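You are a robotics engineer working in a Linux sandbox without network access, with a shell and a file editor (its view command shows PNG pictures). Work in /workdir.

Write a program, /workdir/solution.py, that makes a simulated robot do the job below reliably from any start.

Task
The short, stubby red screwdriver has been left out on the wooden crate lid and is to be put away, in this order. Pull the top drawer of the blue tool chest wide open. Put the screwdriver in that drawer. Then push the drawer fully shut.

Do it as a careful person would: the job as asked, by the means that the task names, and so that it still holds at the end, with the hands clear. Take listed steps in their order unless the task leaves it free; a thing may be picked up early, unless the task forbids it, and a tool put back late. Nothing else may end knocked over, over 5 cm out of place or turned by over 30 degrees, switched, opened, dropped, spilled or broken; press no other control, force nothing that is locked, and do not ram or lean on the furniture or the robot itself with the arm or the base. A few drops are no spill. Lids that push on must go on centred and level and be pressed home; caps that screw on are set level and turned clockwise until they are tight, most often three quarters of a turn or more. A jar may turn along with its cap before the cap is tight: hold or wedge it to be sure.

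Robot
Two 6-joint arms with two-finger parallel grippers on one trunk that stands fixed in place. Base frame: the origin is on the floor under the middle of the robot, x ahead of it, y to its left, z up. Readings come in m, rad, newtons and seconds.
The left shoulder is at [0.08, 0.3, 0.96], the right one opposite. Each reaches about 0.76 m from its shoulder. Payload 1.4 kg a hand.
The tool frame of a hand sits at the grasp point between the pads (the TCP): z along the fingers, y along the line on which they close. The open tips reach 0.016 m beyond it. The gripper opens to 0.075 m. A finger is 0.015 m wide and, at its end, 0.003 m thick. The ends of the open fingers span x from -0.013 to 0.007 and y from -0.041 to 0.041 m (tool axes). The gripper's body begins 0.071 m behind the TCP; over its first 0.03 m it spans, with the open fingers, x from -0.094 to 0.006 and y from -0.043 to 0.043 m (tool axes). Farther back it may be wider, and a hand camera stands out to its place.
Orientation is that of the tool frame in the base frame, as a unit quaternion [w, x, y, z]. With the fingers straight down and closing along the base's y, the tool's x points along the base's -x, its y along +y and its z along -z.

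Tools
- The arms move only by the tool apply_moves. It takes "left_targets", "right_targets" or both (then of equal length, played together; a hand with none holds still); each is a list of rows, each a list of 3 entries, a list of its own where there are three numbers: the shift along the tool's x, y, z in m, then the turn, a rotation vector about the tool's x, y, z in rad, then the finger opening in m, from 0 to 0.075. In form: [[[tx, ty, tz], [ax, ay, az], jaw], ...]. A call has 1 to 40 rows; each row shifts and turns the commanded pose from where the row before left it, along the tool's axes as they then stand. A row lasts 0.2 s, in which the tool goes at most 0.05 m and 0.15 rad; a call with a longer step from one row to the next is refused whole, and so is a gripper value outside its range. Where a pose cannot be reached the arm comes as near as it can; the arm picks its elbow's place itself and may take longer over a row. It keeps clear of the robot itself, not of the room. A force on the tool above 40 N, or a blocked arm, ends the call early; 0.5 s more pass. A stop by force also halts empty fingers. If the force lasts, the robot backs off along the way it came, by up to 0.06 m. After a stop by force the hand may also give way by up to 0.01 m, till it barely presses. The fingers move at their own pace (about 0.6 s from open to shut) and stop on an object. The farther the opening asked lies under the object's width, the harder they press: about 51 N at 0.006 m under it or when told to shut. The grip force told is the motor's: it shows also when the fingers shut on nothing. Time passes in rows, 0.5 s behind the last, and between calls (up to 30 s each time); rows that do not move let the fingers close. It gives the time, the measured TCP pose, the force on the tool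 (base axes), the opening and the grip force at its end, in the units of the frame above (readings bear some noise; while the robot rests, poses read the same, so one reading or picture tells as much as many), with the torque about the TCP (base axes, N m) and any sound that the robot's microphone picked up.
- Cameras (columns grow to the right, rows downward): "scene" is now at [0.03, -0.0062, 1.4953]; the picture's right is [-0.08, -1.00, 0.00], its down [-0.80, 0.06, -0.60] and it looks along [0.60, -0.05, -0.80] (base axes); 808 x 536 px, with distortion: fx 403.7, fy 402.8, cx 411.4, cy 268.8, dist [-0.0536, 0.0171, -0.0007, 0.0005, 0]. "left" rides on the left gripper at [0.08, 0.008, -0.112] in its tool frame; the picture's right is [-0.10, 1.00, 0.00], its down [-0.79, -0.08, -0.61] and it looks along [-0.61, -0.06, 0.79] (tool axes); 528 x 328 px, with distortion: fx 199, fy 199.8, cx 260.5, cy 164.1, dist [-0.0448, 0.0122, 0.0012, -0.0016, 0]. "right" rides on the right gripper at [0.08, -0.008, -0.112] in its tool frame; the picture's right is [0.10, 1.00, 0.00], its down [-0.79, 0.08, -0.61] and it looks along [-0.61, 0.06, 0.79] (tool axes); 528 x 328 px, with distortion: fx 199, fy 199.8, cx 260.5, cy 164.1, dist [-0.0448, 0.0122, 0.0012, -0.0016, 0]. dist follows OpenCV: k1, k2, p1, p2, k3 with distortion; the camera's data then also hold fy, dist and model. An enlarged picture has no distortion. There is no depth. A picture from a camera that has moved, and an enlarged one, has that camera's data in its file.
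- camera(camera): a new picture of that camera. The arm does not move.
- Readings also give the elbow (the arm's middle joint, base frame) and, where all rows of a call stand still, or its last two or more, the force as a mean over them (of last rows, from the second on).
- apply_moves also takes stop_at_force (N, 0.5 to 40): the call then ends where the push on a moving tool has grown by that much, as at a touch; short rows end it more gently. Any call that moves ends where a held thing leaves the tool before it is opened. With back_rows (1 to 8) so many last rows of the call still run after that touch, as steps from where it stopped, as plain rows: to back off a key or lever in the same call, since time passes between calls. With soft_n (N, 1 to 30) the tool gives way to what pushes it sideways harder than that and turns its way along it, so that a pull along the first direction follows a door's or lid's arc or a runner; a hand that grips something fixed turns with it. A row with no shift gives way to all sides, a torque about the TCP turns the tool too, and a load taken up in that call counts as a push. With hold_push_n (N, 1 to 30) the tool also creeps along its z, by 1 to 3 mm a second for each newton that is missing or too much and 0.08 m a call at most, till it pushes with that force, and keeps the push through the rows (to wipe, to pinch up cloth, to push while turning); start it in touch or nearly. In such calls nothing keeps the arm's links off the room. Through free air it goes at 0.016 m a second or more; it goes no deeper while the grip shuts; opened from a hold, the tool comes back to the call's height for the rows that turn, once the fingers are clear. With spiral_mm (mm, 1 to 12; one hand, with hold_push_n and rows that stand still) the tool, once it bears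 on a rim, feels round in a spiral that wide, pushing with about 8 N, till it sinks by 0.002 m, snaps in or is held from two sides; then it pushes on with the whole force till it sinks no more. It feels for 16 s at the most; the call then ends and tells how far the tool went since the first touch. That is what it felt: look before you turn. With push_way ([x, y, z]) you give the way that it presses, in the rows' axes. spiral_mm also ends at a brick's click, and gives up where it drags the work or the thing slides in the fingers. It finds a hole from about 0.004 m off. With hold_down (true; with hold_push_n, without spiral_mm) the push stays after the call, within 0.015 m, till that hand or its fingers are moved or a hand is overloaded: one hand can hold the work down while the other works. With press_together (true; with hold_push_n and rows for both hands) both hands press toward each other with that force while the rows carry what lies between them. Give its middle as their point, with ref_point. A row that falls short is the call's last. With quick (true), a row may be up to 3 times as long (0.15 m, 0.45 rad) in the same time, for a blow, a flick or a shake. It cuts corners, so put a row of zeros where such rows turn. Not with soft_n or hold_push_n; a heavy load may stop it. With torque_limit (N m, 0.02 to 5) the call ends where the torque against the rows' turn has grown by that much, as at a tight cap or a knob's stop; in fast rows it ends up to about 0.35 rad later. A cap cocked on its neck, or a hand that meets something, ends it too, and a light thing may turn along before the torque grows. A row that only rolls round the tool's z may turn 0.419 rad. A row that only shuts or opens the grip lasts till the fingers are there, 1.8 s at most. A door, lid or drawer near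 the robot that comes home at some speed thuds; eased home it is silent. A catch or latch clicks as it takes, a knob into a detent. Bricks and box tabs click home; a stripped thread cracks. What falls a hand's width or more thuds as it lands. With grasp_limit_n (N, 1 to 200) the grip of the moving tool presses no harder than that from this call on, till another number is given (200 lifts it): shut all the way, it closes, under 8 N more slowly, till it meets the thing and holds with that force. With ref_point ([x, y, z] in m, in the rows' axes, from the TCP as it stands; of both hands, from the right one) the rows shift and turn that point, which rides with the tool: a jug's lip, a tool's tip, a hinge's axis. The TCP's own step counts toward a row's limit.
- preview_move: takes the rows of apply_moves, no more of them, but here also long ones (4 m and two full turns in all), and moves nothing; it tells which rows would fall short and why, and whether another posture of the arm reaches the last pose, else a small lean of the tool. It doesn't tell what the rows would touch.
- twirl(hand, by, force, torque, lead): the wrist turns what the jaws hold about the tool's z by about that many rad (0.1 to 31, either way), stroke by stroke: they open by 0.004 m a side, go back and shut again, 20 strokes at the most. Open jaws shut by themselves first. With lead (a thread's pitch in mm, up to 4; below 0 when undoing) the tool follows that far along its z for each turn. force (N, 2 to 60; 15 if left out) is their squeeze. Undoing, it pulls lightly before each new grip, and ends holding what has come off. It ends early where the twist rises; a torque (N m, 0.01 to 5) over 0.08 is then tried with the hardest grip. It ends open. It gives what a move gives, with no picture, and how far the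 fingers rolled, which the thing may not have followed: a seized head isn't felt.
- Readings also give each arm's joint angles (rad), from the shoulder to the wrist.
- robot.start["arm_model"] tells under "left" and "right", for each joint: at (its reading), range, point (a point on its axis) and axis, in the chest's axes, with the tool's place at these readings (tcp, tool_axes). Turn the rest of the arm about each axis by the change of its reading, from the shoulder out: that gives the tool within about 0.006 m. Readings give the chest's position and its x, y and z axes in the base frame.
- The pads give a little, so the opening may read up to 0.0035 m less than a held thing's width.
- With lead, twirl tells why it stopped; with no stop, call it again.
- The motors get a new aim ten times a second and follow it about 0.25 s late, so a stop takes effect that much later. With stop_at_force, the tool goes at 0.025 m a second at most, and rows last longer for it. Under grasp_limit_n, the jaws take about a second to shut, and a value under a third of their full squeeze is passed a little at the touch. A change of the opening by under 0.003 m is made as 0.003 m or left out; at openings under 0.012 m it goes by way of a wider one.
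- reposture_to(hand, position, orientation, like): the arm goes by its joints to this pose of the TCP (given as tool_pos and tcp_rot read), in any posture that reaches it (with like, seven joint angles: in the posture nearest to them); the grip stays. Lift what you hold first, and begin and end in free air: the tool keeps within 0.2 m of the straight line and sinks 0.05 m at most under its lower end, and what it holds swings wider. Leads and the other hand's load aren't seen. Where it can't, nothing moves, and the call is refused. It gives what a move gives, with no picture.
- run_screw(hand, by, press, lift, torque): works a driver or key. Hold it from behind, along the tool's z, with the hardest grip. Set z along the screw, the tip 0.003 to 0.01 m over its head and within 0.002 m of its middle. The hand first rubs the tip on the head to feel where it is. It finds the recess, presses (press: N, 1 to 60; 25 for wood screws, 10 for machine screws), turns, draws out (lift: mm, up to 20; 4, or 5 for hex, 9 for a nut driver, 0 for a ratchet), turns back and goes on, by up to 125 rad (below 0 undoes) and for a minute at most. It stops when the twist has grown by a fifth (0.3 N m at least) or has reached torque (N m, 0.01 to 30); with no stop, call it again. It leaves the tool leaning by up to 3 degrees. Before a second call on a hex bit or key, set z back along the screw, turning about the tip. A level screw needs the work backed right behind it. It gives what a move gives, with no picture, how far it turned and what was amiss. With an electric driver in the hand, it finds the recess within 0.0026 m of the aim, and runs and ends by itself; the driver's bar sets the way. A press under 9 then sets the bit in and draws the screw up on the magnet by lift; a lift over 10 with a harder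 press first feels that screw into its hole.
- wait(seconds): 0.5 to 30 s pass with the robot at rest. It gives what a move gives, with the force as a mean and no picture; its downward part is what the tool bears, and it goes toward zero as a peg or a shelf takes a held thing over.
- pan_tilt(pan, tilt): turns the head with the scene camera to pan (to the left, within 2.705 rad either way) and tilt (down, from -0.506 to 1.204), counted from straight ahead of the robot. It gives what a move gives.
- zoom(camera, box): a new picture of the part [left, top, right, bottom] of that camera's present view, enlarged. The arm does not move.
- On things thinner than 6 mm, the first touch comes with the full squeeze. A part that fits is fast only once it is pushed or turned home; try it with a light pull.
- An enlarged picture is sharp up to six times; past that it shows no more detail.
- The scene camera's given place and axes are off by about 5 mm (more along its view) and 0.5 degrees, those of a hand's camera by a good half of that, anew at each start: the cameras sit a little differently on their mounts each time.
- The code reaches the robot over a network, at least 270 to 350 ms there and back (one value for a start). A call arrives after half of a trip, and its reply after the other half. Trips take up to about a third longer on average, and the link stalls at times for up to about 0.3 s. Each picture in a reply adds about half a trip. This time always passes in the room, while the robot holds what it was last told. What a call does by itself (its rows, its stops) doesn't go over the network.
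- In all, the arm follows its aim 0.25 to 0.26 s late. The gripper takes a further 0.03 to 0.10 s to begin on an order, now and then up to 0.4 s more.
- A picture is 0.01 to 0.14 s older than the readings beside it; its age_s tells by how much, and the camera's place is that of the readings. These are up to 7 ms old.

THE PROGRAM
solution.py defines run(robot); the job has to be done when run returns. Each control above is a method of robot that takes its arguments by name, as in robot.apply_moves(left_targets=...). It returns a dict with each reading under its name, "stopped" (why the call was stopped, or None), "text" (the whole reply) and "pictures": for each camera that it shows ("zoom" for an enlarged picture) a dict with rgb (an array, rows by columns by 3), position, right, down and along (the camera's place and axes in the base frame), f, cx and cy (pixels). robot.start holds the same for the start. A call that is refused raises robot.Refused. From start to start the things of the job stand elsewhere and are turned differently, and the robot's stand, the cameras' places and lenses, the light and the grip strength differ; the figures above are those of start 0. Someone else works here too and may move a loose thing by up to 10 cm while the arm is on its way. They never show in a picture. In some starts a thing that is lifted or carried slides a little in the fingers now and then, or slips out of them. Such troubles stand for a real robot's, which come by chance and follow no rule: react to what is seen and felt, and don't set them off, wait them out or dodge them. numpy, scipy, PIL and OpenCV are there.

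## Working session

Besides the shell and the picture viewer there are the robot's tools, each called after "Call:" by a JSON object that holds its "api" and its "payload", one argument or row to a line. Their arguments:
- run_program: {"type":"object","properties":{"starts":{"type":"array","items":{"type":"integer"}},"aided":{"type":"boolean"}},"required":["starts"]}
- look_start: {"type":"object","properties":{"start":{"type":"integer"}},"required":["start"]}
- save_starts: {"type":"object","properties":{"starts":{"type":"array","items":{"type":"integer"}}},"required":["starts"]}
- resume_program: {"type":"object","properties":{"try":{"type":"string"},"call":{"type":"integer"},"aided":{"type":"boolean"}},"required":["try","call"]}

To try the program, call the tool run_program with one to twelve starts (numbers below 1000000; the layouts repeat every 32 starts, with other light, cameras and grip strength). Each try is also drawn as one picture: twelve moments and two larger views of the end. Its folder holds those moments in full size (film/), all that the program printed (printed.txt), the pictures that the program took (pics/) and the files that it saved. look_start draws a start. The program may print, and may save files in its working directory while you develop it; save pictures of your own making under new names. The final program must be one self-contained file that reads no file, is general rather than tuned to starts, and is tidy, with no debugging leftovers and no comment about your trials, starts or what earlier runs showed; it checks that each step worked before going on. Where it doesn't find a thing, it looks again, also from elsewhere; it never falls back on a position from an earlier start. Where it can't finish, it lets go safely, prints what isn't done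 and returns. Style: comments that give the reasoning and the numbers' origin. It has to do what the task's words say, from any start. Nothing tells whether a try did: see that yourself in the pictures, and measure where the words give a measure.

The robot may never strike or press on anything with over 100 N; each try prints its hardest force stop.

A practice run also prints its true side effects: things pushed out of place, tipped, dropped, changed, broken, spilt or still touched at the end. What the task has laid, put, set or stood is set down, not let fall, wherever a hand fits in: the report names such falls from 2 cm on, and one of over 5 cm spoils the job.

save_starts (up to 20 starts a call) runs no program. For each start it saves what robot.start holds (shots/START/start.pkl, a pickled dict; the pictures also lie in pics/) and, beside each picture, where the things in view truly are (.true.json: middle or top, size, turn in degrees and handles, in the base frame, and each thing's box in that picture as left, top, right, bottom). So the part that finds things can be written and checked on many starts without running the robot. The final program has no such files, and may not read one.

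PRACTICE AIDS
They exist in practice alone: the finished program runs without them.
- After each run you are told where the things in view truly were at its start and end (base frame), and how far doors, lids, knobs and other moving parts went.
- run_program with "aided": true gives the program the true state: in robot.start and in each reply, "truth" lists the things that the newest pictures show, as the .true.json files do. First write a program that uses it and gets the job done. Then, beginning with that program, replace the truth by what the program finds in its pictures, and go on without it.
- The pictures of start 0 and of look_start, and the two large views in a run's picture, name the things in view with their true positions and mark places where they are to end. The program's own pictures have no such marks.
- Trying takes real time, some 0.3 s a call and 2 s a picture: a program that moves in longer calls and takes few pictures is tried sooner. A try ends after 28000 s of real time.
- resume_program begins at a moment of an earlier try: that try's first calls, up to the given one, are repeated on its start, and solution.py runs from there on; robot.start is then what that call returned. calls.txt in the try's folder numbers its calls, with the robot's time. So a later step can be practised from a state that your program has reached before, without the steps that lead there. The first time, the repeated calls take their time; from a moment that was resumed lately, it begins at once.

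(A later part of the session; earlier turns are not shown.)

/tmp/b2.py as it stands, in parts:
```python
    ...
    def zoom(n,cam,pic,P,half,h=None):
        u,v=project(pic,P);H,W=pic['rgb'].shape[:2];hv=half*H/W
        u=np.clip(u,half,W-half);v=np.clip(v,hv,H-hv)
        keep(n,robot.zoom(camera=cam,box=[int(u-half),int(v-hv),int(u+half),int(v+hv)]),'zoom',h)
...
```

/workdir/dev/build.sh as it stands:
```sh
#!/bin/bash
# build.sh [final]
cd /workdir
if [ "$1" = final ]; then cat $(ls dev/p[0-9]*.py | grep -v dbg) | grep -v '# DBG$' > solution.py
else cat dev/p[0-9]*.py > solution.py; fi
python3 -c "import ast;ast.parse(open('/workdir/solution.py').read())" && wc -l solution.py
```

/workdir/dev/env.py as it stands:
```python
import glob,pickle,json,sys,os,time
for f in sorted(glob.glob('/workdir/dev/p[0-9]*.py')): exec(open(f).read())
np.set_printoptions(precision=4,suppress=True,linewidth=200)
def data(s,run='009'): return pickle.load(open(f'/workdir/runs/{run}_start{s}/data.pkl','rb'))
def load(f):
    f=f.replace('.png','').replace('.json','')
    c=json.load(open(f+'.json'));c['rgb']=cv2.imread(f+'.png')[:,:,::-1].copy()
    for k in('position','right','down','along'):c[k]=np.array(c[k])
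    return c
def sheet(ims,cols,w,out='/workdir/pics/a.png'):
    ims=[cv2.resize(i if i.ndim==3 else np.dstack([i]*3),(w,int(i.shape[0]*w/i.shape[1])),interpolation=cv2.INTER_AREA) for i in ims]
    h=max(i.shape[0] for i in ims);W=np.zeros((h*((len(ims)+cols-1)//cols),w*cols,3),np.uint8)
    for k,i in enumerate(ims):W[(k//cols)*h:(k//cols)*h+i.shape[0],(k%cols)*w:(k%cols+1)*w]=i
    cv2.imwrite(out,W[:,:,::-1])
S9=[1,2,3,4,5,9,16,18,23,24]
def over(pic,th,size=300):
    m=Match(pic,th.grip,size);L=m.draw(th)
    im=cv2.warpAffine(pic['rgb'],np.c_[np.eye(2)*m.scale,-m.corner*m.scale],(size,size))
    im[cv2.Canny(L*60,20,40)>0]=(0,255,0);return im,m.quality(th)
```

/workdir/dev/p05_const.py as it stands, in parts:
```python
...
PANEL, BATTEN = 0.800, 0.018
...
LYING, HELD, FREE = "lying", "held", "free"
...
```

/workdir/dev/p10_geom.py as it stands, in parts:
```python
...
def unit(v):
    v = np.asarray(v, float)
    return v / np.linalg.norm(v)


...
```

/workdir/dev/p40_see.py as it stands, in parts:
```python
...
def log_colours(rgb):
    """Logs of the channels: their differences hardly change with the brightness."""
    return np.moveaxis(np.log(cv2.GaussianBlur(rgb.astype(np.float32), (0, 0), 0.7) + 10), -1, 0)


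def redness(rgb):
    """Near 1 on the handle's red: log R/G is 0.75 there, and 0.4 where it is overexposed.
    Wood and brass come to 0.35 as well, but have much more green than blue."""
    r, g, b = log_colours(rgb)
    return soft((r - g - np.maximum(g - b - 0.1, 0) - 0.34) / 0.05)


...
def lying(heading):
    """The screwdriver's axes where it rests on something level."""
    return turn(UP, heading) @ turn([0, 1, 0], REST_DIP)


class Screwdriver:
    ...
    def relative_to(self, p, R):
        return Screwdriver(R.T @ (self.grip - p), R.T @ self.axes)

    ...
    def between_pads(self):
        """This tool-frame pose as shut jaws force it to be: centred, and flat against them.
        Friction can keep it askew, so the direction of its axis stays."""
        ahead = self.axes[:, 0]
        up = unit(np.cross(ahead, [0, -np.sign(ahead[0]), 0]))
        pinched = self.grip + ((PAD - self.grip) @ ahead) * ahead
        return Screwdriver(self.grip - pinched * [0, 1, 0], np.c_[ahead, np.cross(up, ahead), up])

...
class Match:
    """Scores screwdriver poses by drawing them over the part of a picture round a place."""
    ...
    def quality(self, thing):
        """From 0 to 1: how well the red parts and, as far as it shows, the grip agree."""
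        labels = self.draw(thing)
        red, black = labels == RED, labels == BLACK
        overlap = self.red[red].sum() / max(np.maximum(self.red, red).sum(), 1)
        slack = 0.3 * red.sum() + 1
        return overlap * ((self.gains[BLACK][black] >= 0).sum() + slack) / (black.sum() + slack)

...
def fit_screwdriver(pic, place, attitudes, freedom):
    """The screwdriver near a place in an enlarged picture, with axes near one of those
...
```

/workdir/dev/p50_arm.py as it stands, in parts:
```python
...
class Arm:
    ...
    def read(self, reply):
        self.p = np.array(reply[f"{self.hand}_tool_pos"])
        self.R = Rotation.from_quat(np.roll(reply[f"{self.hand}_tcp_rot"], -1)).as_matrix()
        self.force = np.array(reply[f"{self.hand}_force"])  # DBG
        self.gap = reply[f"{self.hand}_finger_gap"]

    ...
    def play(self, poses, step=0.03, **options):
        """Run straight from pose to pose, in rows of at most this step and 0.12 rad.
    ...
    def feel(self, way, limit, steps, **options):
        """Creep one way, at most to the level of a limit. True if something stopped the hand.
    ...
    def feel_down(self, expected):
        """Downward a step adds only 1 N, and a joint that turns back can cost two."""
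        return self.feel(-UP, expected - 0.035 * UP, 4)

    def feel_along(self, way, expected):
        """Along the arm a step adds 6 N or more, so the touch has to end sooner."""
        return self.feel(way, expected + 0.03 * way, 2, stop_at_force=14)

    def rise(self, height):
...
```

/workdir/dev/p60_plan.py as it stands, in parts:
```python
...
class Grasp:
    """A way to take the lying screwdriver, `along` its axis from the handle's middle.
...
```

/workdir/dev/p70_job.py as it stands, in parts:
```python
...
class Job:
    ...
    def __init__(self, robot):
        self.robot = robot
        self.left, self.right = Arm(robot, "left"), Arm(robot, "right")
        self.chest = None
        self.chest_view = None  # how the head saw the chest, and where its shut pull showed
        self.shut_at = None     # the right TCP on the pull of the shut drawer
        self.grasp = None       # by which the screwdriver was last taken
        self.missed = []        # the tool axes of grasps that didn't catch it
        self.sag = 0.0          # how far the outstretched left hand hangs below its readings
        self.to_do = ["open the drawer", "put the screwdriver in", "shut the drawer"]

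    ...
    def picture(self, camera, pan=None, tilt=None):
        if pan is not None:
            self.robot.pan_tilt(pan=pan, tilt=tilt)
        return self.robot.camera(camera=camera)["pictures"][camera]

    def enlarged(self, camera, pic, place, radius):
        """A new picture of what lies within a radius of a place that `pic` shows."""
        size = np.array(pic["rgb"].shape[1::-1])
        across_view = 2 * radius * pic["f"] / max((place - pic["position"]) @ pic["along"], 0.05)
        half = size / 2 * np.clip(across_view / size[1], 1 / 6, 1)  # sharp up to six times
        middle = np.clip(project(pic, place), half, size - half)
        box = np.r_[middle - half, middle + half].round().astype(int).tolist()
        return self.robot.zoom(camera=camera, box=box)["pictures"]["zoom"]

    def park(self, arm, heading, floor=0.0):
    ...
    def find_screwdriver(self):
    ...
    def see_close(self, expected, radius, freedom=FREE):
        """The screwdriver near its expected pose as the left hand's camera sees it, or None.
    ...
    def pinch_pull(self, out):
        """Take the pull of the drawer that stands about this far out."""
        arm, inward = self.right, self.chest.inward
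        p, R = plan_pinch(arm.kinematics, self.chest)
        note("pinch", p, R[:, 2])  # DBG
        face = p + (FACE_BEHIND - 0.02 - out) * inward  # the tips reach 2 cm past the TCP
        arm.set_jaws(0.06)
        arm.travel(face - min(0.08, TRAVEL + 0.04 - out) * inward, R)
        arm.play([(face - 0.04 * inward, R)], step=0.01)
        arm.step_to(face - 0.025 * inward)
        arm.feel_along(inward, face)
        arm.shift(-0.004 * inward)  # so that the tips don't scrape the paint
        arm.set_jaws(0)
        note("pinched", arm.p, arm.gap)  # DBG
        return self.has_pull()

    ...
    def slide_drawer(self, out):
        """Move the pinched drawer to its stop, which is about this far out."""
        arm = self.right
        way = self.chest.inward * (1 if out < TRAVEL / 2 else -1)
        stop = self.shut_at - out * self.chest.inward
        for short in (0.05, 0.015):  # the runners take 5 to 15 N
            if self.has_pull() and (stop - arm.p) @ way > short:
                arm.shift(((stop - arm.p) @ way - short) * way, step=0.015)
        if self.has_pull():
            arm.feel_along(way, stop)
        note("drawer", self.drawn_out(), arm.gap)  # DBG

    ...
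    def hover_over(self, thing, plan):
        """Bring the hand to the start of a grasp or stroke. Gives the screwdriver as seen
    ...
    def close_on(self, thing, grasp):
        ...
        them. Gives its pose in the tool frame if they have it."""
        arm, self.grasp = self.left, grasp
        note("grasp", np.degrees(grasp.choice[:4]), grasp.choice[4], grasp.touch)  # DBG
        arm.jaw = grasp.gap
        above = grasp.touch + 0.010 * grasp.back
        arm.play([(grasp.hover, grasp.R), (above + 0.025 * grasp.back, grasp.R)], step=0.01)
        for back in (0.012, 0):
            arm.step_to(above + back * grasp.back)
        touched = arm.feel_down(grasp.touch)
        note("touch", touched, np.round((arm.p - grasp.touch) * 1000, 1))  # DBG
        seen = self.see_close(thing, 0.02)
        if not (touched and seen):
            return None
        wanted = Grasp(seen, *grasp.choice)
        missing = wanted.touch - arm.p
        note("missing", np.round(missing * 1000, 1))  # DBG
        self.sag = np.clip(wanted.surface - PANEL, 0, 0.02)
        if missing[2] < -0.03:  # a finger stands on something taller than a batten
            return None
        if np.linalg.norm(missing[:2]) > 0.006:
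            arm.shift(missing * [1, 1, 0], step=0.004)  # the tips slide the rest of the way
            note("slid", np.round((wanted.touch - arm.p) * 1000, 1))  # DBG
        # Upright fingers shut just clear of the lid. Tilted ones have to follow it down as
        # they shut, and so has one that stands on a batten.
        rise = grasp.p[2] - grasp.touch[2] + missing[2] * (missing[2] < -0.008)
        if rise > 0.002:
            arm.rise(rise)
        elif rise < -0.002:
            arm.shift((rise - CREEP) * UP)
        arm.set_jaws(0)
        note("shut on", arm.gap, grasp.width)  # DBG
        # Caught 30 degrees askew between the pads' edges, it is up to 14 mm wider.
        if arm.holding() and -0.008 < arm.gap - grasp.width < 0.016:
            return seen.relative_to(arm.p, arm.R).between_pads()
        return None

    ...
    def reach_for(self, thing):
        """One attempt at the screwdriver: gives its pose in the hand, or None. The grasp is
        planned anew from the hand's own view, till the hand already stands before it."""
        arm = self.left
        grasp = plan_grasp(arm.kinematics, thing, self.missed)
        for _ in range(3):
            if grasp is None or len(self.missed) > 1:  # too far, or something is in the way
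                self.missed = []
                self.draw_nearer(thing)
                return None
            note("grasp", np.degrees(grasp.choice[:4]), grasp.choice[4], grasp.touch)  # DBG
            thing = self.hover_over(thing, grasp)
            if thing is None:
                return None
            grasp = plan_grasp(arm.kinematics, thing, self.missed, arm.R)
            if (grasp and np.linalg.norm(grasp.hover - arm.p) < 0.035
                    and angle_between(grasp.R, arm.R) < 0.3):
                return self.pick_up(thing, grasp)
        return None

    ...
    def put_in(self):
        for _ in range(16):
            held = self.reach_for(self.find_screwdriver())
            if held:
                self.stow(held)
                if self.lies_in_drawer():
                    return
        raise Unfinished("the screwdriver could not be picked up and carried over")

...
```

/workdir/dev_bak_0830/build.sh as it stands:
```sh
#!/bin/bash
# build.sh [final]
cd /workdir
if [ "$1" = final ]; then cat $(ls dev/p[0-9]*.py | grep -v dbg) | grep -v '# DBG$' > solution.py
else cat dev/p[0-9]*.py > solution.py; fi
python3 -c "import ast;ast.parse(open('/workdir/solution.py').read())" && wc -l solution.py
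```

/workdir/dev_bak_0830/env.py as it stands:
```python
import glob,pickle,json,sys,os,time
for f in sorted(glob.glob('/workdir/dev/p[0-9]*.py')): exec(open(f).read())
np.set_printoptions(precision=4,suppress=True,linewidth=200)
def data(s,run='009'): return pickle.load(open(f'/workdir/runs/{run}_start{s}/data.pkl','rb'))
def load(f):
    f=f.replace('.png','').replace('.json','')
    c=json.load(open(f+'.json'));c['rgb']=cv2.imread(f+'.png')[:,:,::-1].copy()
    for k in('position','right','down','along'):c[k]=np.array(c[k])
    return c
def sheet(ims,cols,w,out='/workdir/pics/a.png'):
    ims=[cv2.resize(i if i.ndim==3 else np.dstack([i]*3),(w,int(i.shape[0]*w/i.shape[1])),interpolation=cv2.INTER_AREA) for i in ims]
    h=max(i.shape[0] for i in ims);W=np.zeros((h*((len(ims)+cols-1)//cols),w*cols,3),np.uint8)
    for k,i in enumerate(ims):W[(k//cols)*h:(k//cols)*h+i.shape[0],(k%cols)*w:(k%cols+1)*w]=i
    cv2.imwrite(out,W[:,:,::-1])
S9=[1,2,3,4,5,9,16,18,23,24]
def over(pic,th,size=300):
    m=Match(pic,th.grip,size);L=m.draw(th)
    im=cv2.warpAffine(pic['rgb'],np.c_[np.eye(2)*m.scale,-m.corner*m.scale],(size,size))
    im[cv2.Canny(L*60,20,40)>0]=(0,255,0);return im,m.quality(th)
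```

View /workdir/pics/a.png

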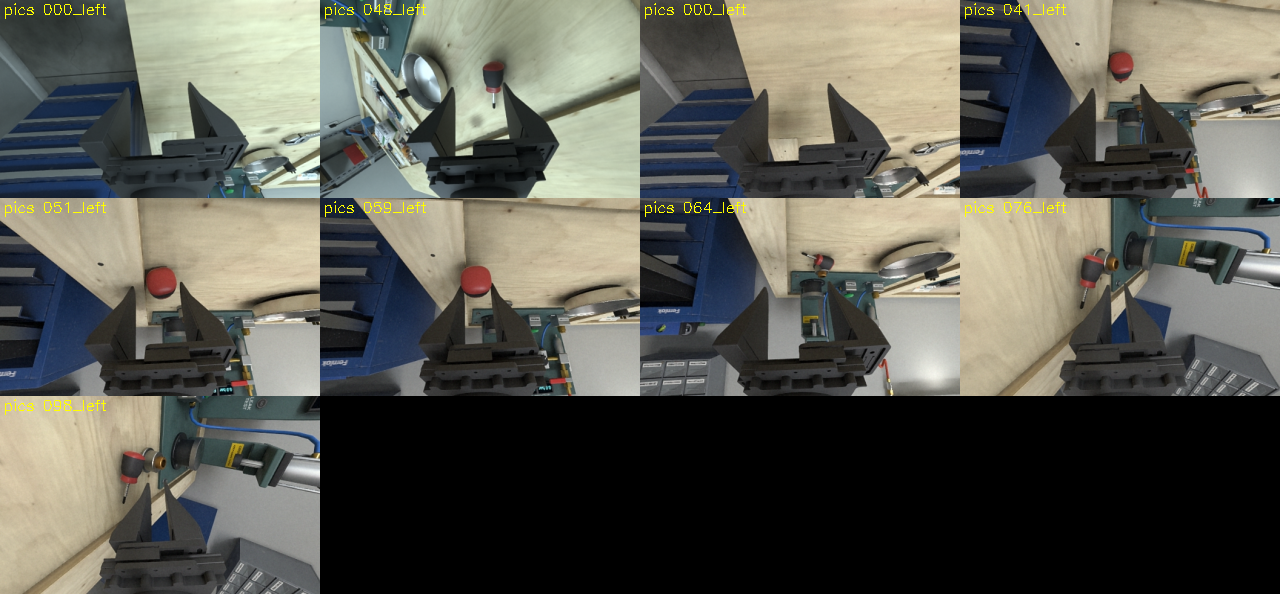

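```bash
cd /workdir; cat > dev/t40.py <<'E'
exec(open('/workdir/dev/env.py').read())
def ch(x): x=np.log(x.reshape(-1,3).astype(float)+10); return np.median(x[:,1]-x[:,0]),np.median(x[:,2]-x[:,1])
rows={}
for d in sorted(glob.glob('/workdir/runs/0[12][0-9]_start*')):
    s=int(d.split('start')[-1])
    f=sorted(glob.glob(d+'/v*_find.pkl'));h=sorted(glob.glob(d+'/v*_hand.pkl'))
    if not f or not h: continue
    sc=cv2.imread(d+'/pics/000_scene.png')[:,:,::-1];le=cv2.imread(d+'/pics/000_left.png')[:,:,::-1]
    def wood(p):
        x=pickle.load(open(p,'rb'))['rgb'].reshape(-1,3);return ch(x[x[:,1]>np.median(x[:,1])])
    rows[s]=np.r_[ch(sc),wood(f[0]),ch(le[270:310,230:330]),ch(le),ch(le[-60:]),wood(h[0])]
A=np.array(list(rows.values()));print(len(A))
names='sceneMed findWood body leftMed leftBottom handWood'.split()
for i,n in enumerate(names): print(n,'G/R mean %.3f sd %.3f [%.2f %.2f]  B/G mean %.3f sd %.3f [%.2f %.2f]'%tuple(x for k in (0,1) for x in (A[:,2*i+k].mean(),A[:,2*i+k].std(),A[:,2*i+k].min(),A[:,2*i+k].max())))
for a,b in((0,1),(2,5),(3,5),(4,5)):
    D=A[:,2*b:2*b+2]-A[:,2*a:2*a+2]
    print(names[b],'-',names[a],'mean',D.mean(0),'sd',D.std(0),'min',D.min(0),'max',D.max(0))
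E
python3 dev/t40.py
```

```text
58
sceneMed G/R mean -0.001 sd 0.032 [-0.10 0.07]  B/G mean -0.024 sd 0.030 [-0.10 0.06]
findWood G/R mean -0.043 sd 0.033 [-0.16 0.02]  B/G mean -0.151 sd 0.034 [-0.24 -0.05]
body G/R mean -0.002 sd 0.038 [-0.10 0.13]  B/G mean 0.008 sd 0.034 [-0.07 0.07]
leftMed G/R mean -0.050 sd 0.035 [-0.14 0.10]  B/G mean -0.126 sd 0.045 [-0.20 -0.03]
leftBottom G/R mean 0.003 sd 0.037 [-0.10 0.13]  B/G mean 0.002 sd 0.034 [-0.07 0.07]
handWood G/R mean -0.069 sd 0.033 [-0.17 0.06]  B/G mean -0.172 sd 0.033 [-0.24 -0.11]
findWood - sceneMed mean [-0.0419 -0.1266] sd [0.0198 0.02  ] min [-0.0672 -0.152 ] max [ 0.0184 -0.0482]
handWood - body mean [-0.0671 -0.1803] sd [0.0072 0.0074] min [-0.0823 -0.1957] max [-0.043  -0.1655]
handWood - leftMed mean [-0.0192 -0.0461] sd [0.0111 0.036 ] min [-0.0407 -0.1055] max [-0.0011  0.0108]
handWood - leftBottom mean [-0.0718 -0.174 ] sd [0.0066 0.0064] min [-0.0862 -0.1881] max [-0.0512 -0.1628]
```

```bash
cd /workdir; cat > dev/t41.py <<'E'
exec(open('/workdir/dev/env.py').read())
def ch(x): x=np.log(x.reshape(-1,3).astype(float)+10); return np.median(x[:,1]-x[:,0]),np.median(x[:,2]-x[:,1])
rows={};ims=[]
for d in sorted(glob.glob('/workdir/runs/0[12][0-9]_start*')):
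    s=int(d.split('start')[-1])
    f=sorted(glob.glob(d+'/v*_find.pkl'))
    if not f: continue
    sc=cv2.imread(d+'/pics/000_scene.png')[:,:,::-1];le=cv2.imread(d+'/pics/000_left.png')[:,:,::-1]
    x=pickle.load(open(f[0],'rb'))['rgb'].reshape(-1,3);w=ch(x[x[:,1]>np.median(x[:,1])])
    h,W=sc.shape[:2]
    rows[s]=np.r_[w,ch(sc),ch(sc[-h//5:]),ch(sc[-h//5:,W//3:]),ch(sc[:,W//2:]),ch(sc[-h//5:,W//3:2*W//3])]
    if s in(137,146,141,151,70,41):ims.append(sc)
A=np.array(list(rows.values()));print(len(A))
for a,n in enumerate('wood all bottom bottomRight right bottomMid'.split()):
    D=A[:,:2]-A[:,2*a:2*a+2]
    print(n,'mean',A[:,2*a:2*a+2].mean(0),'resid',D.mean(0),'sd',D.std(0),'min',D.min(0),'max',D.max(0))
sheet(ims[-6:],3,420)
E
python3 dev/t41.py
```

```text
58
wood mean [-0.0432 -0.1508] resid [0. 0.] sd [0. 0.] min [0. 0.] max [0. 0.]
all mean [-0.0013 -0.0243] resid [-0.0419 -0.1266] sd [0.0198 0.02  ] min [-0.0672 -0.152 ] max [ 0.0184 -0.0482]
bottom mean [-0.0158 -0.0396] resid [-0.0275 -0.1113] sd [0.0213 0.035 ] min [-0.0681 -0.1859] max [ 0.0433 -0.0064]
bottomRight mean [-0.0131 -0.0343] resid [-0.0301 -0.1165] sd [0.0225 0.0373] min [-0.0706 -0.1899] max [ 0.0441 -0.0126]
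right mean [ 0.0041 -0.0163] resid [-0.0474 -0.1346] sd [0.0203 0.0201] min [-0.0733 -0.1611] max [ 0.016  -0.0543]
bottomMid mean [-0.0229 -0.0475] resid [-0.0203 -0.1033] sd [0.0251 0.0537] min [-0.0711 -0.2027] max [0.0564 0.011 ]
```

View /workdir/pics/a.png

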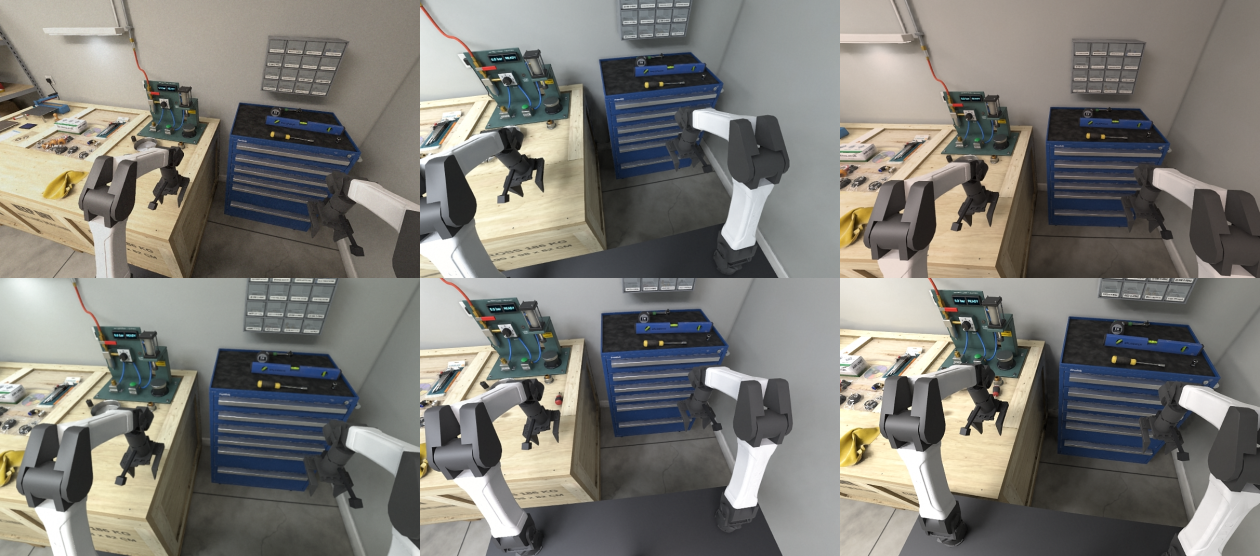

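```bash
cd /workdir; for d in runs/022_start{147,148,152,153,154,155} runs/021_start{135,136} ; do echo == $d; sed -n '/^pinched/,/^drawer/p' $d/log.txt | sed -n '1,/^drawer/p' | tail -7 | sed 's/  */ /g' | cut -c1-120; done; grep -h "on the way" -r runs/*/printed.txt | head -2
```

```text
== runs/022_start147
 r t43 p [ 0.4282 -0.2837 0.932 ] lag [-8.4 6.8 -7.8] F [ 4.5 -6.2 -0.7] gap 0.0274 
 r t44 p [ 0.4249 -0.2837 0.9321] lag [-8.1 6.8 -7.9] F [ 5.4 -5.6 -0.5] gap 0.0274 
 r t45 p [ 0.4218 -0.2836 0.9318] lag [-8. 6.7 -7.6] F [ 4.8 -5.8 0.2] gap 0.0274 
 r t46 p [ 0.4188 -0.2839 0.9319] lag [-8. 7. -7.7] F [ 7.3 -7.1 -2.1] gap 0.0274 
 r t47 p [ 0.4169 -0.2835 0.9321] lag [-9.1 6.7 -7.9] F [ 6.5 -7.6 -0.3] gap 0.0274 
 r t48 p [ 0.4166 -0.2833 0.932 ] lag [-11.8 6.5 -7.8] F [10.2 -8.2 -0.4] gap 0.0274 
drawer 0.3771 0.0274
== runs/022_start148
 r t54 p [ 0.4481 -0.2248 0.9044] lag [-4. 1.6 8.5] F [ 5.7 -1.6 -2.7] gap 0.0273 
 r t55 p [ 0.4449 -0.2247 0.9042] lag [-3.8 1.5 8.7] F [ 5.6 -2.7 -3.8] gap 0.0273 
 r t56 p [ 0.4419 -0.2247 0.9042] lag [-3.8 1.5 8.7] F [ 4.9 -2.6 -4.2] gap 0.0273 
 r t57 p [ 0.4387 -0.2247 0.9043] lag [-3.6 1.5 8.6] F [ 5.7 -2.4 -4.5] gap 0.0273 
 r t58 p [ 0.4367 -0.2246 0.9046] lag [-4.6 1.5 8.3] F [ 7.5 -1.8 -5.4] gap 0.0273 
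 r t59 p [ 0.4365 -0.2246 0.9046] lag [-7.4 1.5 8.3] F [11.6 -3.5 -1.3] gap 0.0273 
drawer 0.3791 0.0273
== runs/022_start152
 r t42 p [ 0.3894 -0.1515 0.9169] lag [-4.8 -1.9 -0.5] F [ 5.4 2.4 -4.6] gap 0.0260 
 r t43 p [ 0.3866 -0.1513 0.9167] lag [-5. -2.1 -0.3] F [ 7.2 3.4 -7.1] gap 0.0260 
 r t44 p [ 0.3837 -0.1513 0.9167] lag [-5.1 -2.1 -0.3] F [ 6.2 3.1 -4.6] gap 0.0260 
 r t45 p [ 0.38 -0.1512 0.9167] lag [-4.4 -2.2 -0.3] F [ 5.1 3.6 -4.5] gap 0.0260 
 r t46 p [ 0.3783 -0.1512 0.9166] lag [-5.7 -2.2 -0.2] F [ 7.5 2.3 -5.8] gap 0.0260 
 r t47 p [ 0.378 -0.1511 0.9167] lag [-8.4 -2.3 -0.3] F [10.7 4.4 -6.1] gap 0.0260 
drawer 0.3771 0.0260
== runs/022_start153
 r t46 p [ 0.3878 -0.1527 0.9191] lag [-6.3 -8.7 -9.4] F [ 4.3 1.9 -0.2] gap 0.0257 
 r t47 p [ 0.3851 -0.1528 0.919 ] lag [-6.6 -8.6 -9.3] F [ 5.4 2. -0.5] gap 0.0257 
 r t48 p [ 0.3826 -0.1531 0.9194] lag [-7.1 -8.4 -9.7] F [ 5.4 1.4 -0.9] gap 0.0257 
 r t49 p [ 0.3797 -0.1528 0.9191] lag [-7.2 -8.7 -9.4] F [ 5.5 1.7 -4.3] gap 0.0257 
 r t50 p [ 0.3795 -0.1528 0.9191] lag [-10. -8.7 -9.4] F [ 9.7 2.6 -2.5] gap 0.0257 
 r t51 p [ 0.3785 -0.1534 0.9183] lag [-12. -8.2 -8.6] F [13.4 1.7 -1.6] gap 0.0257 
drawer 0.3790 0.0257
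== runs/022_start154
 r t46 p [ 0.3935 -0.1524 0.9134] lag [-5.9 -0.5 2.4] F [ 6.4 -4.1 -2.7] gap 0.0256 
 r t48 p [ 0.3905 -0.1525 0.9133] lag [-5.9 -0.3 2.5] F [ 5. -3.1 0. ] gap 0.0256 
 r t48 p [ 0.3874 -0.1524 0.9132] lag [-5.8 -0.4 2.6] F [ 5. -3.7 -0.3] gap 0.0256 
 r t50 p [ 0.3839 -0.1524 0.9132] lag [-5.3 -0.4 2.6] F [ 5. -3.2 0.7] gap 0.0256 
 r t51 p [ 0.3833 -0.1521 0.9133] lag [-7.7 -0.6 2.5] F [ 9.1 -2.9 -0.2] gap 0.0256 
 r t52 p [ 0.3829 -0.1519 0.9132] lag [-10.3 -0.8 2.6] F [14.2 -3.8 0.2] gap 0.0256 
drawer 0.3773 0.0256
== runs/022_start155
 r t52 p [ 0.4344 -0.2397 0.9203] lag [-8.7 -3.5 -6.4] F [ 4.6 2.7 -2.1] gap 0.0273 
 r t53 p [ 0.4313 -0.2393 0.9205] lag [-8.6 -3.9 -6.6] F [ 5.5 1.9 -1.9] gap 0.0273 
 r t54 p [ 0.4292 -0.2391 0.9202] lag [-9.5 -4.1 -6.3] F [ 7. 3.9 -3.8] gap 0.0273 
 r t55 p [ 0.4264 -0.2392 0.92 ] lag [-9.7 -4.1 -6.1] F [6.3 3.1 0. ] gap 0.0273 
 r t56 p [ 0.426 -0.2381 0.9203] lag [-12.3 -5.2 -6.4] F [11.6 4.2 -2.8] gap 0.0272 
 r t57 p [ 0.4244 -0.2382 0.9192] lag [-13.7 -5.1 -5.3] F [13.3 1.8 -4.1] gap 0.0273 
drawer 0.3779 0.0273
== runs/021_start135
 r t50 p [ 0.3923 -0.0823 0.9162] lag [-7.6 -2.9 -6.1] F [ 3. -2.1 0.1] gap 0.0240 
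 r t51 p [ 0.3899 -0.082 0.9159] lag [-8.2 -3.2 -5.8] F [ 5. -1.5 -0.4] gap 0.0240 
 r t52 p [ 0.3864 -0.082 0.9159] lag [-7.7 -3.2 -5.8] F [ 5.6 -2. 0.1] gap 0.0240 
 r t54 p [ 0.3838 -0.0819 0.9158] lag [-8.1 -3.3 -5.7] F [ 5.3 -1.7 0.5] gap 0.0240 
 r t55 p [ 0.3826 -0.0819 0.916 ] lag [-9.9 -3.2 -5.9] F [ 8.5 -1.6 -0.3] gap 0.0240 
 r t56 p [ 0.3823 -0.0817 0.9161] lag [-12.6 -3.4 -6. ] F [11.2 0. 1.1] gap 0.0240 
drawer 0.3777 0.0240
== runs/021_start136
 r t50 p [ 0.3927 -0.0955 0.9038] lag [-4.8 0.6 13.5] F [ 6. -0.5 -3.2] gap 0.0241 
 r t51 p [ 0.3892 -0.0955 0.9039] lag [-4.3 0.6 13.4] F [ 4.5 -0.7 -1. ] gap 0.0241 
 r t52 p [ 0.3865 -0.0954 0.9036] lag [-4.6 0.5 13.7] F [ 4.4 -0.1 -1.2] gap 0.0241 
 r t53 p [ 0.3836 -0.0956 0.904 ] lag [-4.7 0.7 13.3] F [ 5. -1.2 -1.4] gap 0.0241 
 r t54 p [ 0.3823 -0.0956 0.9039] lag [-6.4 0.7 13.4] F [ 7.2 -0.5 -0.9] gap 0.0241 
 r t55 p [ 0.3819 -0.0956 0.904 ] lag [-9. 0.7 13.3] F [10.1 -0.7 -0.8] gap 0.0241 
drawer 0.3787 0.0241
```

```bash
cd /workdir; cp -r dev dev_bak_1230; python3 - <<'E'
def edit(f,*pairs):
    s=open(f).read()
    for old,new in pairs:
        assert s.count(old)==1,(f,old,s.count(old))
        s=s.replace(old,new)
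    open(f,'w').write(s)

edit('dev/p40_see.py',('''def redness(rgb):
''','''def colour_cast(rgb):
    """A camera's gains of red, green and blue, from a view of mostly grey things.
    They differ from camera to camera by up to 15 %."""
    r, g, b = log_colours(rgb)
    return np.exp([np.median(r - g), 0, np.median(b - g)])


def balanced(pic, cast):
    return {**pic, "rgb": np.clip((pic["rgb"] + 10.0) / cast - 10, 0, 255).astype(np.uint8)}


def redness(rgb):
'''))

edit('dev/p50_arm.py',('''    def feel_along(self, way, expected):
        """Along the arm a step adds 6 N or more, so the touch has to end sooner."""
        return self.feel(way, expected + 0.03 * way, 2, stop_at_force=14)
''','''    def feel_along(self, way, expected, steps):
        """Along the arm a step adds 4 N or more, so the touch has to end sooner."""
        return self.feel(way, expected + 0.03 * way, steps, stop_at_force=14)
'''))

edit('dev/p70_job.py',
('''        self.chest = None
''','''        # The room is mostly grey, and the gripper's body fills the bottom of its camera's view.
        first = robot.start["pictures"]
        self.cast = {"scene": colour_cast(first["scene"]["rgb"]),
                     "left": colour_cast(first["left"]["rgb"][-60:])}
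        self.chest = None
'''),
('''        self.missed = []        # the tool axes of grasps that didn't catch it
''','''        self.missed = []        # the tool axes of grasps that failed where it lies now
'''),
('''        return self.robot.camera(camera=camera)["pictures"][camera]
''','''        return balanced(self.robot.camera(camera=camera)["pictures"][camera], self.cast[camera])
'''),
('''        return self.robot.zoom(camera=camera, box=box)["pictures"]["zoom"]
''','''        reply = self.robot.zoom(camera=camera, box=box)
        return balanced(reply["pictures"]["zoom"], self.cast[camera])
'''),
('arm.feel_along(inward, face)','arm.feel_along(inward, face, 2)'),
('''            arm.feel_along(way, stop)
''','''            arm.feel_along(way, stop, 3)  # the runners can stick for one step
'''),
('''        touched = arm.feel_down(grasp.touch)
        note("touch", touched, np.round((arm.p - grasp.touch) * 1000, 1))  # DBG
        seen = self.see_close(thing, 0.02)
        if not (touched and seen):
            return None
        wanted = Grasp(seen, *grasp.choice)
        missing = wanted.touch - arm.p
        note("missing", np.round(missing * 1000, 1))  # DBG
        self.sag = np.clip(wanted.surface - PANEL, 0, 0.02)
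        if missing[2] < -0.03:  # a finger stands on something taller than a batten
            return None
''','''        # A finger may land on a batten. Moved aside, it pushes the screwdriver off the batten
        # and finds room beside it. The way toward the lid's middle is tried first.
        side = unit(grasp.R[:, 1] * [1, 1, 0]) * np.copysign(1, grasp.R[:, 1] @ [1, 1, 0])
        for aside in (0, 0.03, -0.055):
            if aside:
                arm.play([(arm.p, grasp.R), (arm.p + aside * side, grasp.R)], step=0.004)
            touched = arm.feel_down(grasp.touch)
            note("touch", touched, np.round((arm.p - grasp.touch) * 1000, 1))  # DBG
            thing = self.see_close(thing, 0.02 + abs(aside) / 2)
            if not (touched and thing):
                return None
            wanted = Grasp(thing, *grasp.choice)
            missing = wanted.touch - arm.p
            note("missing", np.round(missing * 1000, 1))  # DBG
            if missing[2] < -0.03:  # taller than a batten, and perhaps loose
                return None
            if missing[2] > -0.012:
                break
        self.sag = np.clip(wanted.surface - PANEL, 0, 0.02)
'''),
('''        # they shut, and so has one that stands on a batten.
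''','''        # they shut, and so have any that still stand too high.
'''),
('return seen.relative_to(arm.p, arm.R).between_pads()\n        return None','return thing.relative_to(arm.p, arm.R).between_pads()\n        return None'),
('''            thing = self.hover_over(thing, grasp)
            if thing is None:
                return None
''','''            thing = self.hover_over(thing, grasp)
            if thing is None:
                self.missed.append(grasp.R)
                return None
'''),
('''        for _ in range(16):
            held = self.reach_for(self.find_screwdriver())
''','''        thing = None
        for _ in range(16):
            before, thing = thing, self.find_screwdriver()
            if before and np.linalg.norm(thing.grip - before.grip) > 0.03:
                self.missed = []
            held = self.reach_for(thing)
'''))
E
cat > dev/t42.py <<'E'
# quality of the fits before and after the white balance, on the logged hand pictures
exec(open('/workdir/dev/env.py').read())
import re
note=lambda *a:0
def nums(s): return np.array([float(x) for x in re.findall(r'-?\d+\.?\d*(?:e-?\d+)?',s)])
res=[]
for d in sorted(glob.glob('/workdir/runs/02[0-2]_start*')+glob.glob('/workdir/runs/019_start*'))[int(sys.argv[1])::2]:
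    L=open(d+'/log.txt').read().split('\n')
    cast=colour_cast(cv2.imread(d+'/pics/000_left.png')[:,:,::-1][-60:])
    fs=sorted(glob.glob(d+'/v*_hand.pkl'))[:3]
    for f in fs:
        k=int(os.path.basename(f)[1:4]);l=L[k]
        pic=pickle.load(open(f,'rb'))
        if 'None' in l:
            if '137' not in d: continue
            grip,hd,q0,old=np.array([0.6963,0.5108,0.8165]),137,0,np.zeros(3)
        else:
            v=nums(l);grip,hd,q0,old=v[:3]-v[3:6]/1000,v[6],v[8],v[:3]
        mode=HELD if L[k+1].startswith('held') else FREE
        p=balanced(pic,cast)
        th=fit_screwdriver(p,grip,[lying(np.radians(hd)+a) for a in(0,-.4,.4)],mode)
        q=Match(p,th.grip,300).quality(th) if th else 0
        print(d[-12:],k,mode,'cast',np.round(np.log(cast[[0,2]]),2),'q %.2f -> %.2f'%(q0,q),'moved %.1f'%(1000*np.linalg.norm(th.grip-old)) if th else '',flush=True)
E
(python3 dev/t42.py 0 > /tmp/a0.txt & python3 dev/t42.py 1 > /tmp/a1.txt; wait); cat /tmp/a0.txt /tmp/a1.txt | awk '{for(i=1;i<=NF;i++) if($i=="q"){a=$(i+1);b=$(i+3)}; print b-a, $0}' | sort -n > /tmp/a.txt; head -8 /tmp/a.txt; echo; tail -10 /tmp/a.txt; wc -l /tmp/a.txt; awk '{print $NF}' /tmp/a.txt | sort -n | tail -12 | tr '\n' ' '; awk '{for(i=1;i<=NF;i++) if($i=="->") print $(i+1)}' /tmp/a.txt | sort -n | head -10 | tr '\n' ' '
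```

```text
-0.05 /019_start45 38 free cast [-0.04  0.06] q 0.71 -> 0.66 moved 0.3
-0.05 /020_start76 57 held cast [-0.    0.03] q 0.79 -> 0.74 moved 3.2
-0.03 022_start141 50 held cast [-0.01  0.01] q 0.84 -> 0.81 moved 1.7
-0.02 /019_start32 40 free cast [-0.04  0.03] q 0.82 -> 0.80 moved 0.2
-0.02 /019_start32 52 free cast [-0.04  0.03] q 0.85 -> 0.83 moved 0.3
-0.02 /019_start38 59 held cast [0.01 0.01] q 0.71 -> 0.69 moved 0.3
-0.02 021_start130 47 free cast [-0.02 -0.02] q 0.82 -> 0.80 moved 1.4
-0.02 021_start131 52 free cast [-0.04  0.04] q 0.71 -> 0.69 moved 0.6

0.07 021_start146 53 free cast [ 0.1  -0.06] q 0.71 -> 0.78 moved 0.3
0.08 /019_start41 39 free cast [ 0.07 -0.07] q 0.64 -> 0.72 moved 0.6
0.08 /020_start68 45 free cast [-0.    0.06] q 0.74 -> 0.82 moved 2.2
0.11 /019_start41 59 held cast [ 0.07 -0.07] q 0.55 -> 0.66 moved 0.4
0.11 021_start146 34 free cast [ 0.1  -0.06] q 0.70 -> 0.81 moved 1.3
0.11 021_start146 39 free cast [ 0.1  -0.06] q 0.68 -> 0.79 moved 0.2
0.14 /019_start41 54 free cast [ 0.07 -0.07] q 0.50 -> 0.64 moved 1.1
0.77 022_start137 38 free cast [-0.13  0.05] q 0.00 -> 0.77 moved 1165.4
0.77 022_start137 43 free cast [-0.13  0.05] q 0.00 -> 0.77 moved 1166.0
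0.77 022_start137 48 free cast [-0.13  0.05] q 0.00 -> 0.77 moved 1165.5
129 /tmp/a.txt
1.7 1.7 1.7 1.7 2.2 2.9 2.9 3.2 3.7 1165.4 1165.5 1166.0 0.58 0.64 0.65 0.65 0.66 0.66 0.69 0.69 0.69 0.70 
```

```bash
cd /workdir; dev/build.sh
```

```text
1215 solution.py
```

Call:
{"api": "run_program", "payload": {
  "starts": [137,151,141,173,205,237]
}}

```text
start 137: the program ran to its end; ended at 165 s after 93 calls; force stops 0; side effects: none; picture: runs/023_start137/film.png
truly, at the start (base frame, m): top tool chest drawer middle [0.961, -0.21, 0.872], slid to 0.0 (shut 0.0, open 0.375)
truly, at the end (base frame, m): top tool chest drawer middle [0.961, -0.21, 0.872], slid to 0.0001 (shut 0.0, open 0.375); stubby screwdriver middle [0.96, -0.064, 0.869], turned 71.0 degrees
truly, parts that move: top tool chest drawer slides from 0 (shut) to 375 (open) mm: 0 at the start, 0 to 375 on the way, 0.1 at the end; second tool chest drawer slides from 0 (shut) to 375 (open) mm: 0 at the start, 0 to 0 on the way, 0 at the end; third tool chest drawer slides from 0 (shut) to 375 (open) mm: 0 at the start, 0 to 0 on the way, 0 at the end; fourth tool chest drawer slides from 0 (shut) to 375 (open) mm: 0 at the start, 0 to 0 on the way, 0 at the end; bronze bush slides from 0 (shut) to 12 (open) mm: 0 at the start, 0 to 0 on the way, 0 at the end; press button slides from 0 (shut) to 6 (open) mm: -0 at the start, -0 to -0 on the way, -0 at the end; press ram slides from 0 (shut) to 60 (open) mm: -0 at the start, -0 to -0 on the way, -0 at the end
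The screwdriver is in the top drawer, and the drawer is shut.

start 151: the program ran to its end; ended at 168 s after 101 calls; force stops 0; side effects: none; picture: runs/023_start151/film.png
truly, at the start (base frame, m): top tool chest drawer middle [0.861, -0.26, 0.872], slid to 0.0 (shut 0.0, open 0.375); stubby screwdriver middle [0.657, 0.382, 0.816], turned -168.0 degrees; bronze bush middle [0.75, 0.4, 0.832], slid to 0.0 (shut 0.0, open 0.012); rod gland middle [0.75, 0.4, 0.815], turned -90.0 degrees; nut driver middle [0.785, -0.262, 0.975], turned -91.0 degrees; steel parts dish middle [0.733, 0.58, 0.821], turned -90.0 degrees
truly, at the end (base frame, m): top tool chest drawer middle [0.861, -0.26, 0.872], slid to 0.0001 (shut 0.0, open 0.375); stubby screwdriver middle [0.841, -0.022, 0.869], turned 98.0 degrees; adjustable spanner middle [0.593, 0.71, 0.808], turned -65.0 degrees; nut driver middle [0.785, -0.262, 0.975], turned -91.0 degrees; bronze bush middle [0.75, 0.4, 0.832], slid to 0.0 (shut 0.0, open 0.012); steel parts dish middle [0.733, 0.58, 0.821], turned -90.0 degrees; rod gland middle [0.75, 0.4, 0.815], turned -90.0 degrees
truly, parts that move: top tool chest drawer slides from 0 (shut) to 375 (open) mm: 0 at the start, 0 to 375 on the way, 0.1 at the end; bronze bush slides from 0 (shut) to 12 (open) mm: 0 at the start, 0 to 0 on the way, 0 at the end; second tool chest drawer slides from 0 (shut) to 375 (open) mm: 0 at the start, 0 to 0 on the way, 0 at the end; third tool chest drawer slides from 0 (shut) to 375 (open) mm: 0 at the start, 0 to 0 on the way, 0 at the end; fourth tool chest drawer slides from 0 (shut) to 375 (open) mm: 0 at the start, 0 to 0 on the way, 0 at the end; press button slides from 0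 (shut) to 6 (open) mm: -0 at the start, -0 to -0 on the way, -0 at the end; press ram slides from 0 (shut) to 60 (open) mm: -0 at the start, -0 to -0 on the way, -0 at the end; pressure knob turns from 0 (shut) to 270 (open) degrees: 0 at the start, 0 to 0 on the way, 0 at the end
The screwdriver is in the top drawer, and the drawer is shut.

start 141: the program ran to its end; ended at 195 s after 115 calls; force stops 0; side effects: none; picture: runs/023_start141/film.png
truly, at the start (base frame, m): top tool chest drawer middle [0.961, -0.26, 0.872], slid to 0.0 (shut 0.0, open 0.375); stubby screwdriver middle [0.7, 0.32, 0.816], turned 8.0 degrees
truly, at the end (base frame, m): top tool chest drawer middle [0.961, -0.26, 0.872], slid to 0.0001 (shut 0.0, open 0.375); stubby screwdriver middle [1.005, -0.008, 0.861], turned -27.0 degrees; adjustable spanner middle [0.64, 0.75, 0.808], turned -65.0 degrees
truly, parts that move: top tool chest drawer slides from 0 (shut) to 375 (open) mm: 0 at the start, 0 to 375 on the way, 0.1 at the end; second tool chest drawer slides from 0 (shut) to 375 (open) mm: 0 at the start, 0 to 0 on the way, 0 at the end; third tool chest drawer slides from 0 (shut) to 375 (open) mm: 0 at the start, 0 to 0 on the way, 0 at the end; fourth tool chest drawer slides from 0 (shut) to 375 (open) mm: 0 at the start, 0 to 0 on the way, 0 at the end; bronze bush slides from 0 (shut) to 12 (open) mm: 0 at the start, 0 to 0 on the way, 0 at the end; press ram slides from 0 (shut) to 60 (open) mm: -0 at the start, -0 to -0 on the way, -0 at the end; press button slides from 0 (shut) to 6 (open) mm: -0 at the start, -0 to -0 on the way, -0 at the end
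The screwdriver is in the top drawer, and the drawer is shut.

start 173: the program ran to its end; ended at 171 s after 101 calls; force stops 0; side effects: none; picture: runs/023_start173/film.png
truly, at the start (base frame, m): top tool chest drawer middle [0.961, -0.26, 0.872], slid to 0.0 (shut 0.0, open 0.375); stubby screwdriver middle [0.7, 0.32, 0.816], turned 8.0 degrees
truly, at the end (base frame, m): top tool chest drawer middle [0.961, -0.26, 0.872], slid to 0.0001 (shut 0.0, open 0.375); stubby screwdriver middle [0.95, -0.043, 0.869], turned -92.0 degrees; adjustable spanner middle [0.64, 0.75, 0.808], turned -65.0 degrees
truly, parts that move: top tool chest drawer slides from 0 (shut) to 375 (open) mm: 0 at the start, 0 to 375 on the way, 0.1 at the end; second tool chest drawer slides from 0 (shut) to 375 (open) mm: 0 at the start, 0 to 0 on the way, 0 at the end; third tool chest drawer slides from 0 (shut) to 375 (open) mm: 0 at the start, 0 to 0 on the way, 0 at the end; fourth tool chest drawer slides from 0 (shut) to 375 (open) mm: 0 at the start, 0 to 0 on the way, 0 at the end; bronze bush slides from 0 (shut) to 12 (open) mm: 0 at the start, 0 to 0 on the way, 0 at the end; press ram slides from 0 (shut) to 60 (open) mm: -0 at the start, -0 to -0 on the way, -0 at the end; press button slides from 0 (shut) to 6 (open) mm: -0 at the start, -0 to -0 on the way, -0 at the end
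The screwdriver is in the top drawer, and the drawer is shut.

start 205: the program ran to its end; ended at 246 s after 136 calls; force stops 0; side effects: none; picture: runs/023_start205/film.png
truly, at the start (base frame, m): top tool chest drawer middle [0.961, -0.26, 0.872], slid to 0.0 (shut 0.0, open 0.375); stubby screwdriver middle [0.7, 0.32, 0.816], turned 8.0 degrees
truly, at the end (base frame, m): top tool chest drawer middle [0.961, -0.26, 0.872], slid to 0.0001 (shut 0.0, open 0.375); stubby screwdriver middle [0.965, -0.21, 0.868], turned -73.0 degrees
truly, parts that move: top tool chest drawer slides from 0 (shut) to 375 (open) mm: 0 at the start, 0 to 375 on the way, 0.1 at the end; second tool chest drawer slides from 0 (shut) to 375 (open) mm: 0 at the start, 0 to 0 on the way, 0 at the end; third tool chest drawer slides from 0 (shut) to 375 (open) mm: 0 at the start, 0 to 0 on the way, 0 at the end; fourth tool chest drawer slides from 0 (shut) to 375 (open) mm: 0 at the start, 0 to 0 on the way, 0 at the end; bronze bush slides from 0 (shut) to 12 (open) mm: 0 at the start, 0 to 0 on the way, 0 at the end; press ram slides from 0 (shut) to 60 (open) mm: -0 at the start, -0 to -0 on the way, -0 at the end; press button slides from 0 (shut) to 6 (open) mm: -0 at the start, -0 to -0 on the way, -0 at the end
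The screwdriver is in the top drawer, and the drawer is shut.

start 237: the program ran to its end; ended at 175 s after 106 calls; force stops 0; side effects: none; picture: runs/023_start237/film.png
truly, at the start (base frame, m): top tool chest drawer middle [0.961, -0.26, 0.872], slid to 0.0 (shut 0.0, open 0.375); stubby screwdriver middle [0.7, 0.32, 0.816], turned 8.0 degrees
truly, at the end (base frame, m): top tool chest drawer middle [0.961, -0.26, 0.872], slid to 0.0001 (shut 0.0, open 0.375); stubby screwdriver middle [0.951, -0.035, 0.868], turned -87.0 degrees; adjustable spanner middle [0.64, 0.75, 0.808], turned -65.0 degrees
truly, parts that move: top tool chest drawer slides from 0 (shut) to 375 (open) mm: 0 at the start, 0 to 375 on the way, 0.1 at the end; second tool chest drawer slides from 0 (shut) to 375 (open) mm: 0 at the start, 0 to 0 on the way, 0 at the end; third tool chest drawer slides from 0 (shut) to 375 (open) mm: 0 at the start, 0 to 0 on the way, 0 at the end; fourth tool chest drawer slides from 0 (shut) to 375 (open) mm: 0 at the start, 0 to 0 on the way, 0 at the end; bronze bush slides from 0 (shut) to 12 (open) mm: 0 at the start, 0 to 0 on the way, 0 at the end; press ram slides from 0 (shut) to 60 (open) mm: -0 at the start, -0 to -0 on the way, -0 at the end; press button slides from 0 (shut) to 6 (open) mm: -0 at the start, -0 to -0 on the way, -0 at the end
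The screwdriver is in the top drawer, and the drawer is shut.
```

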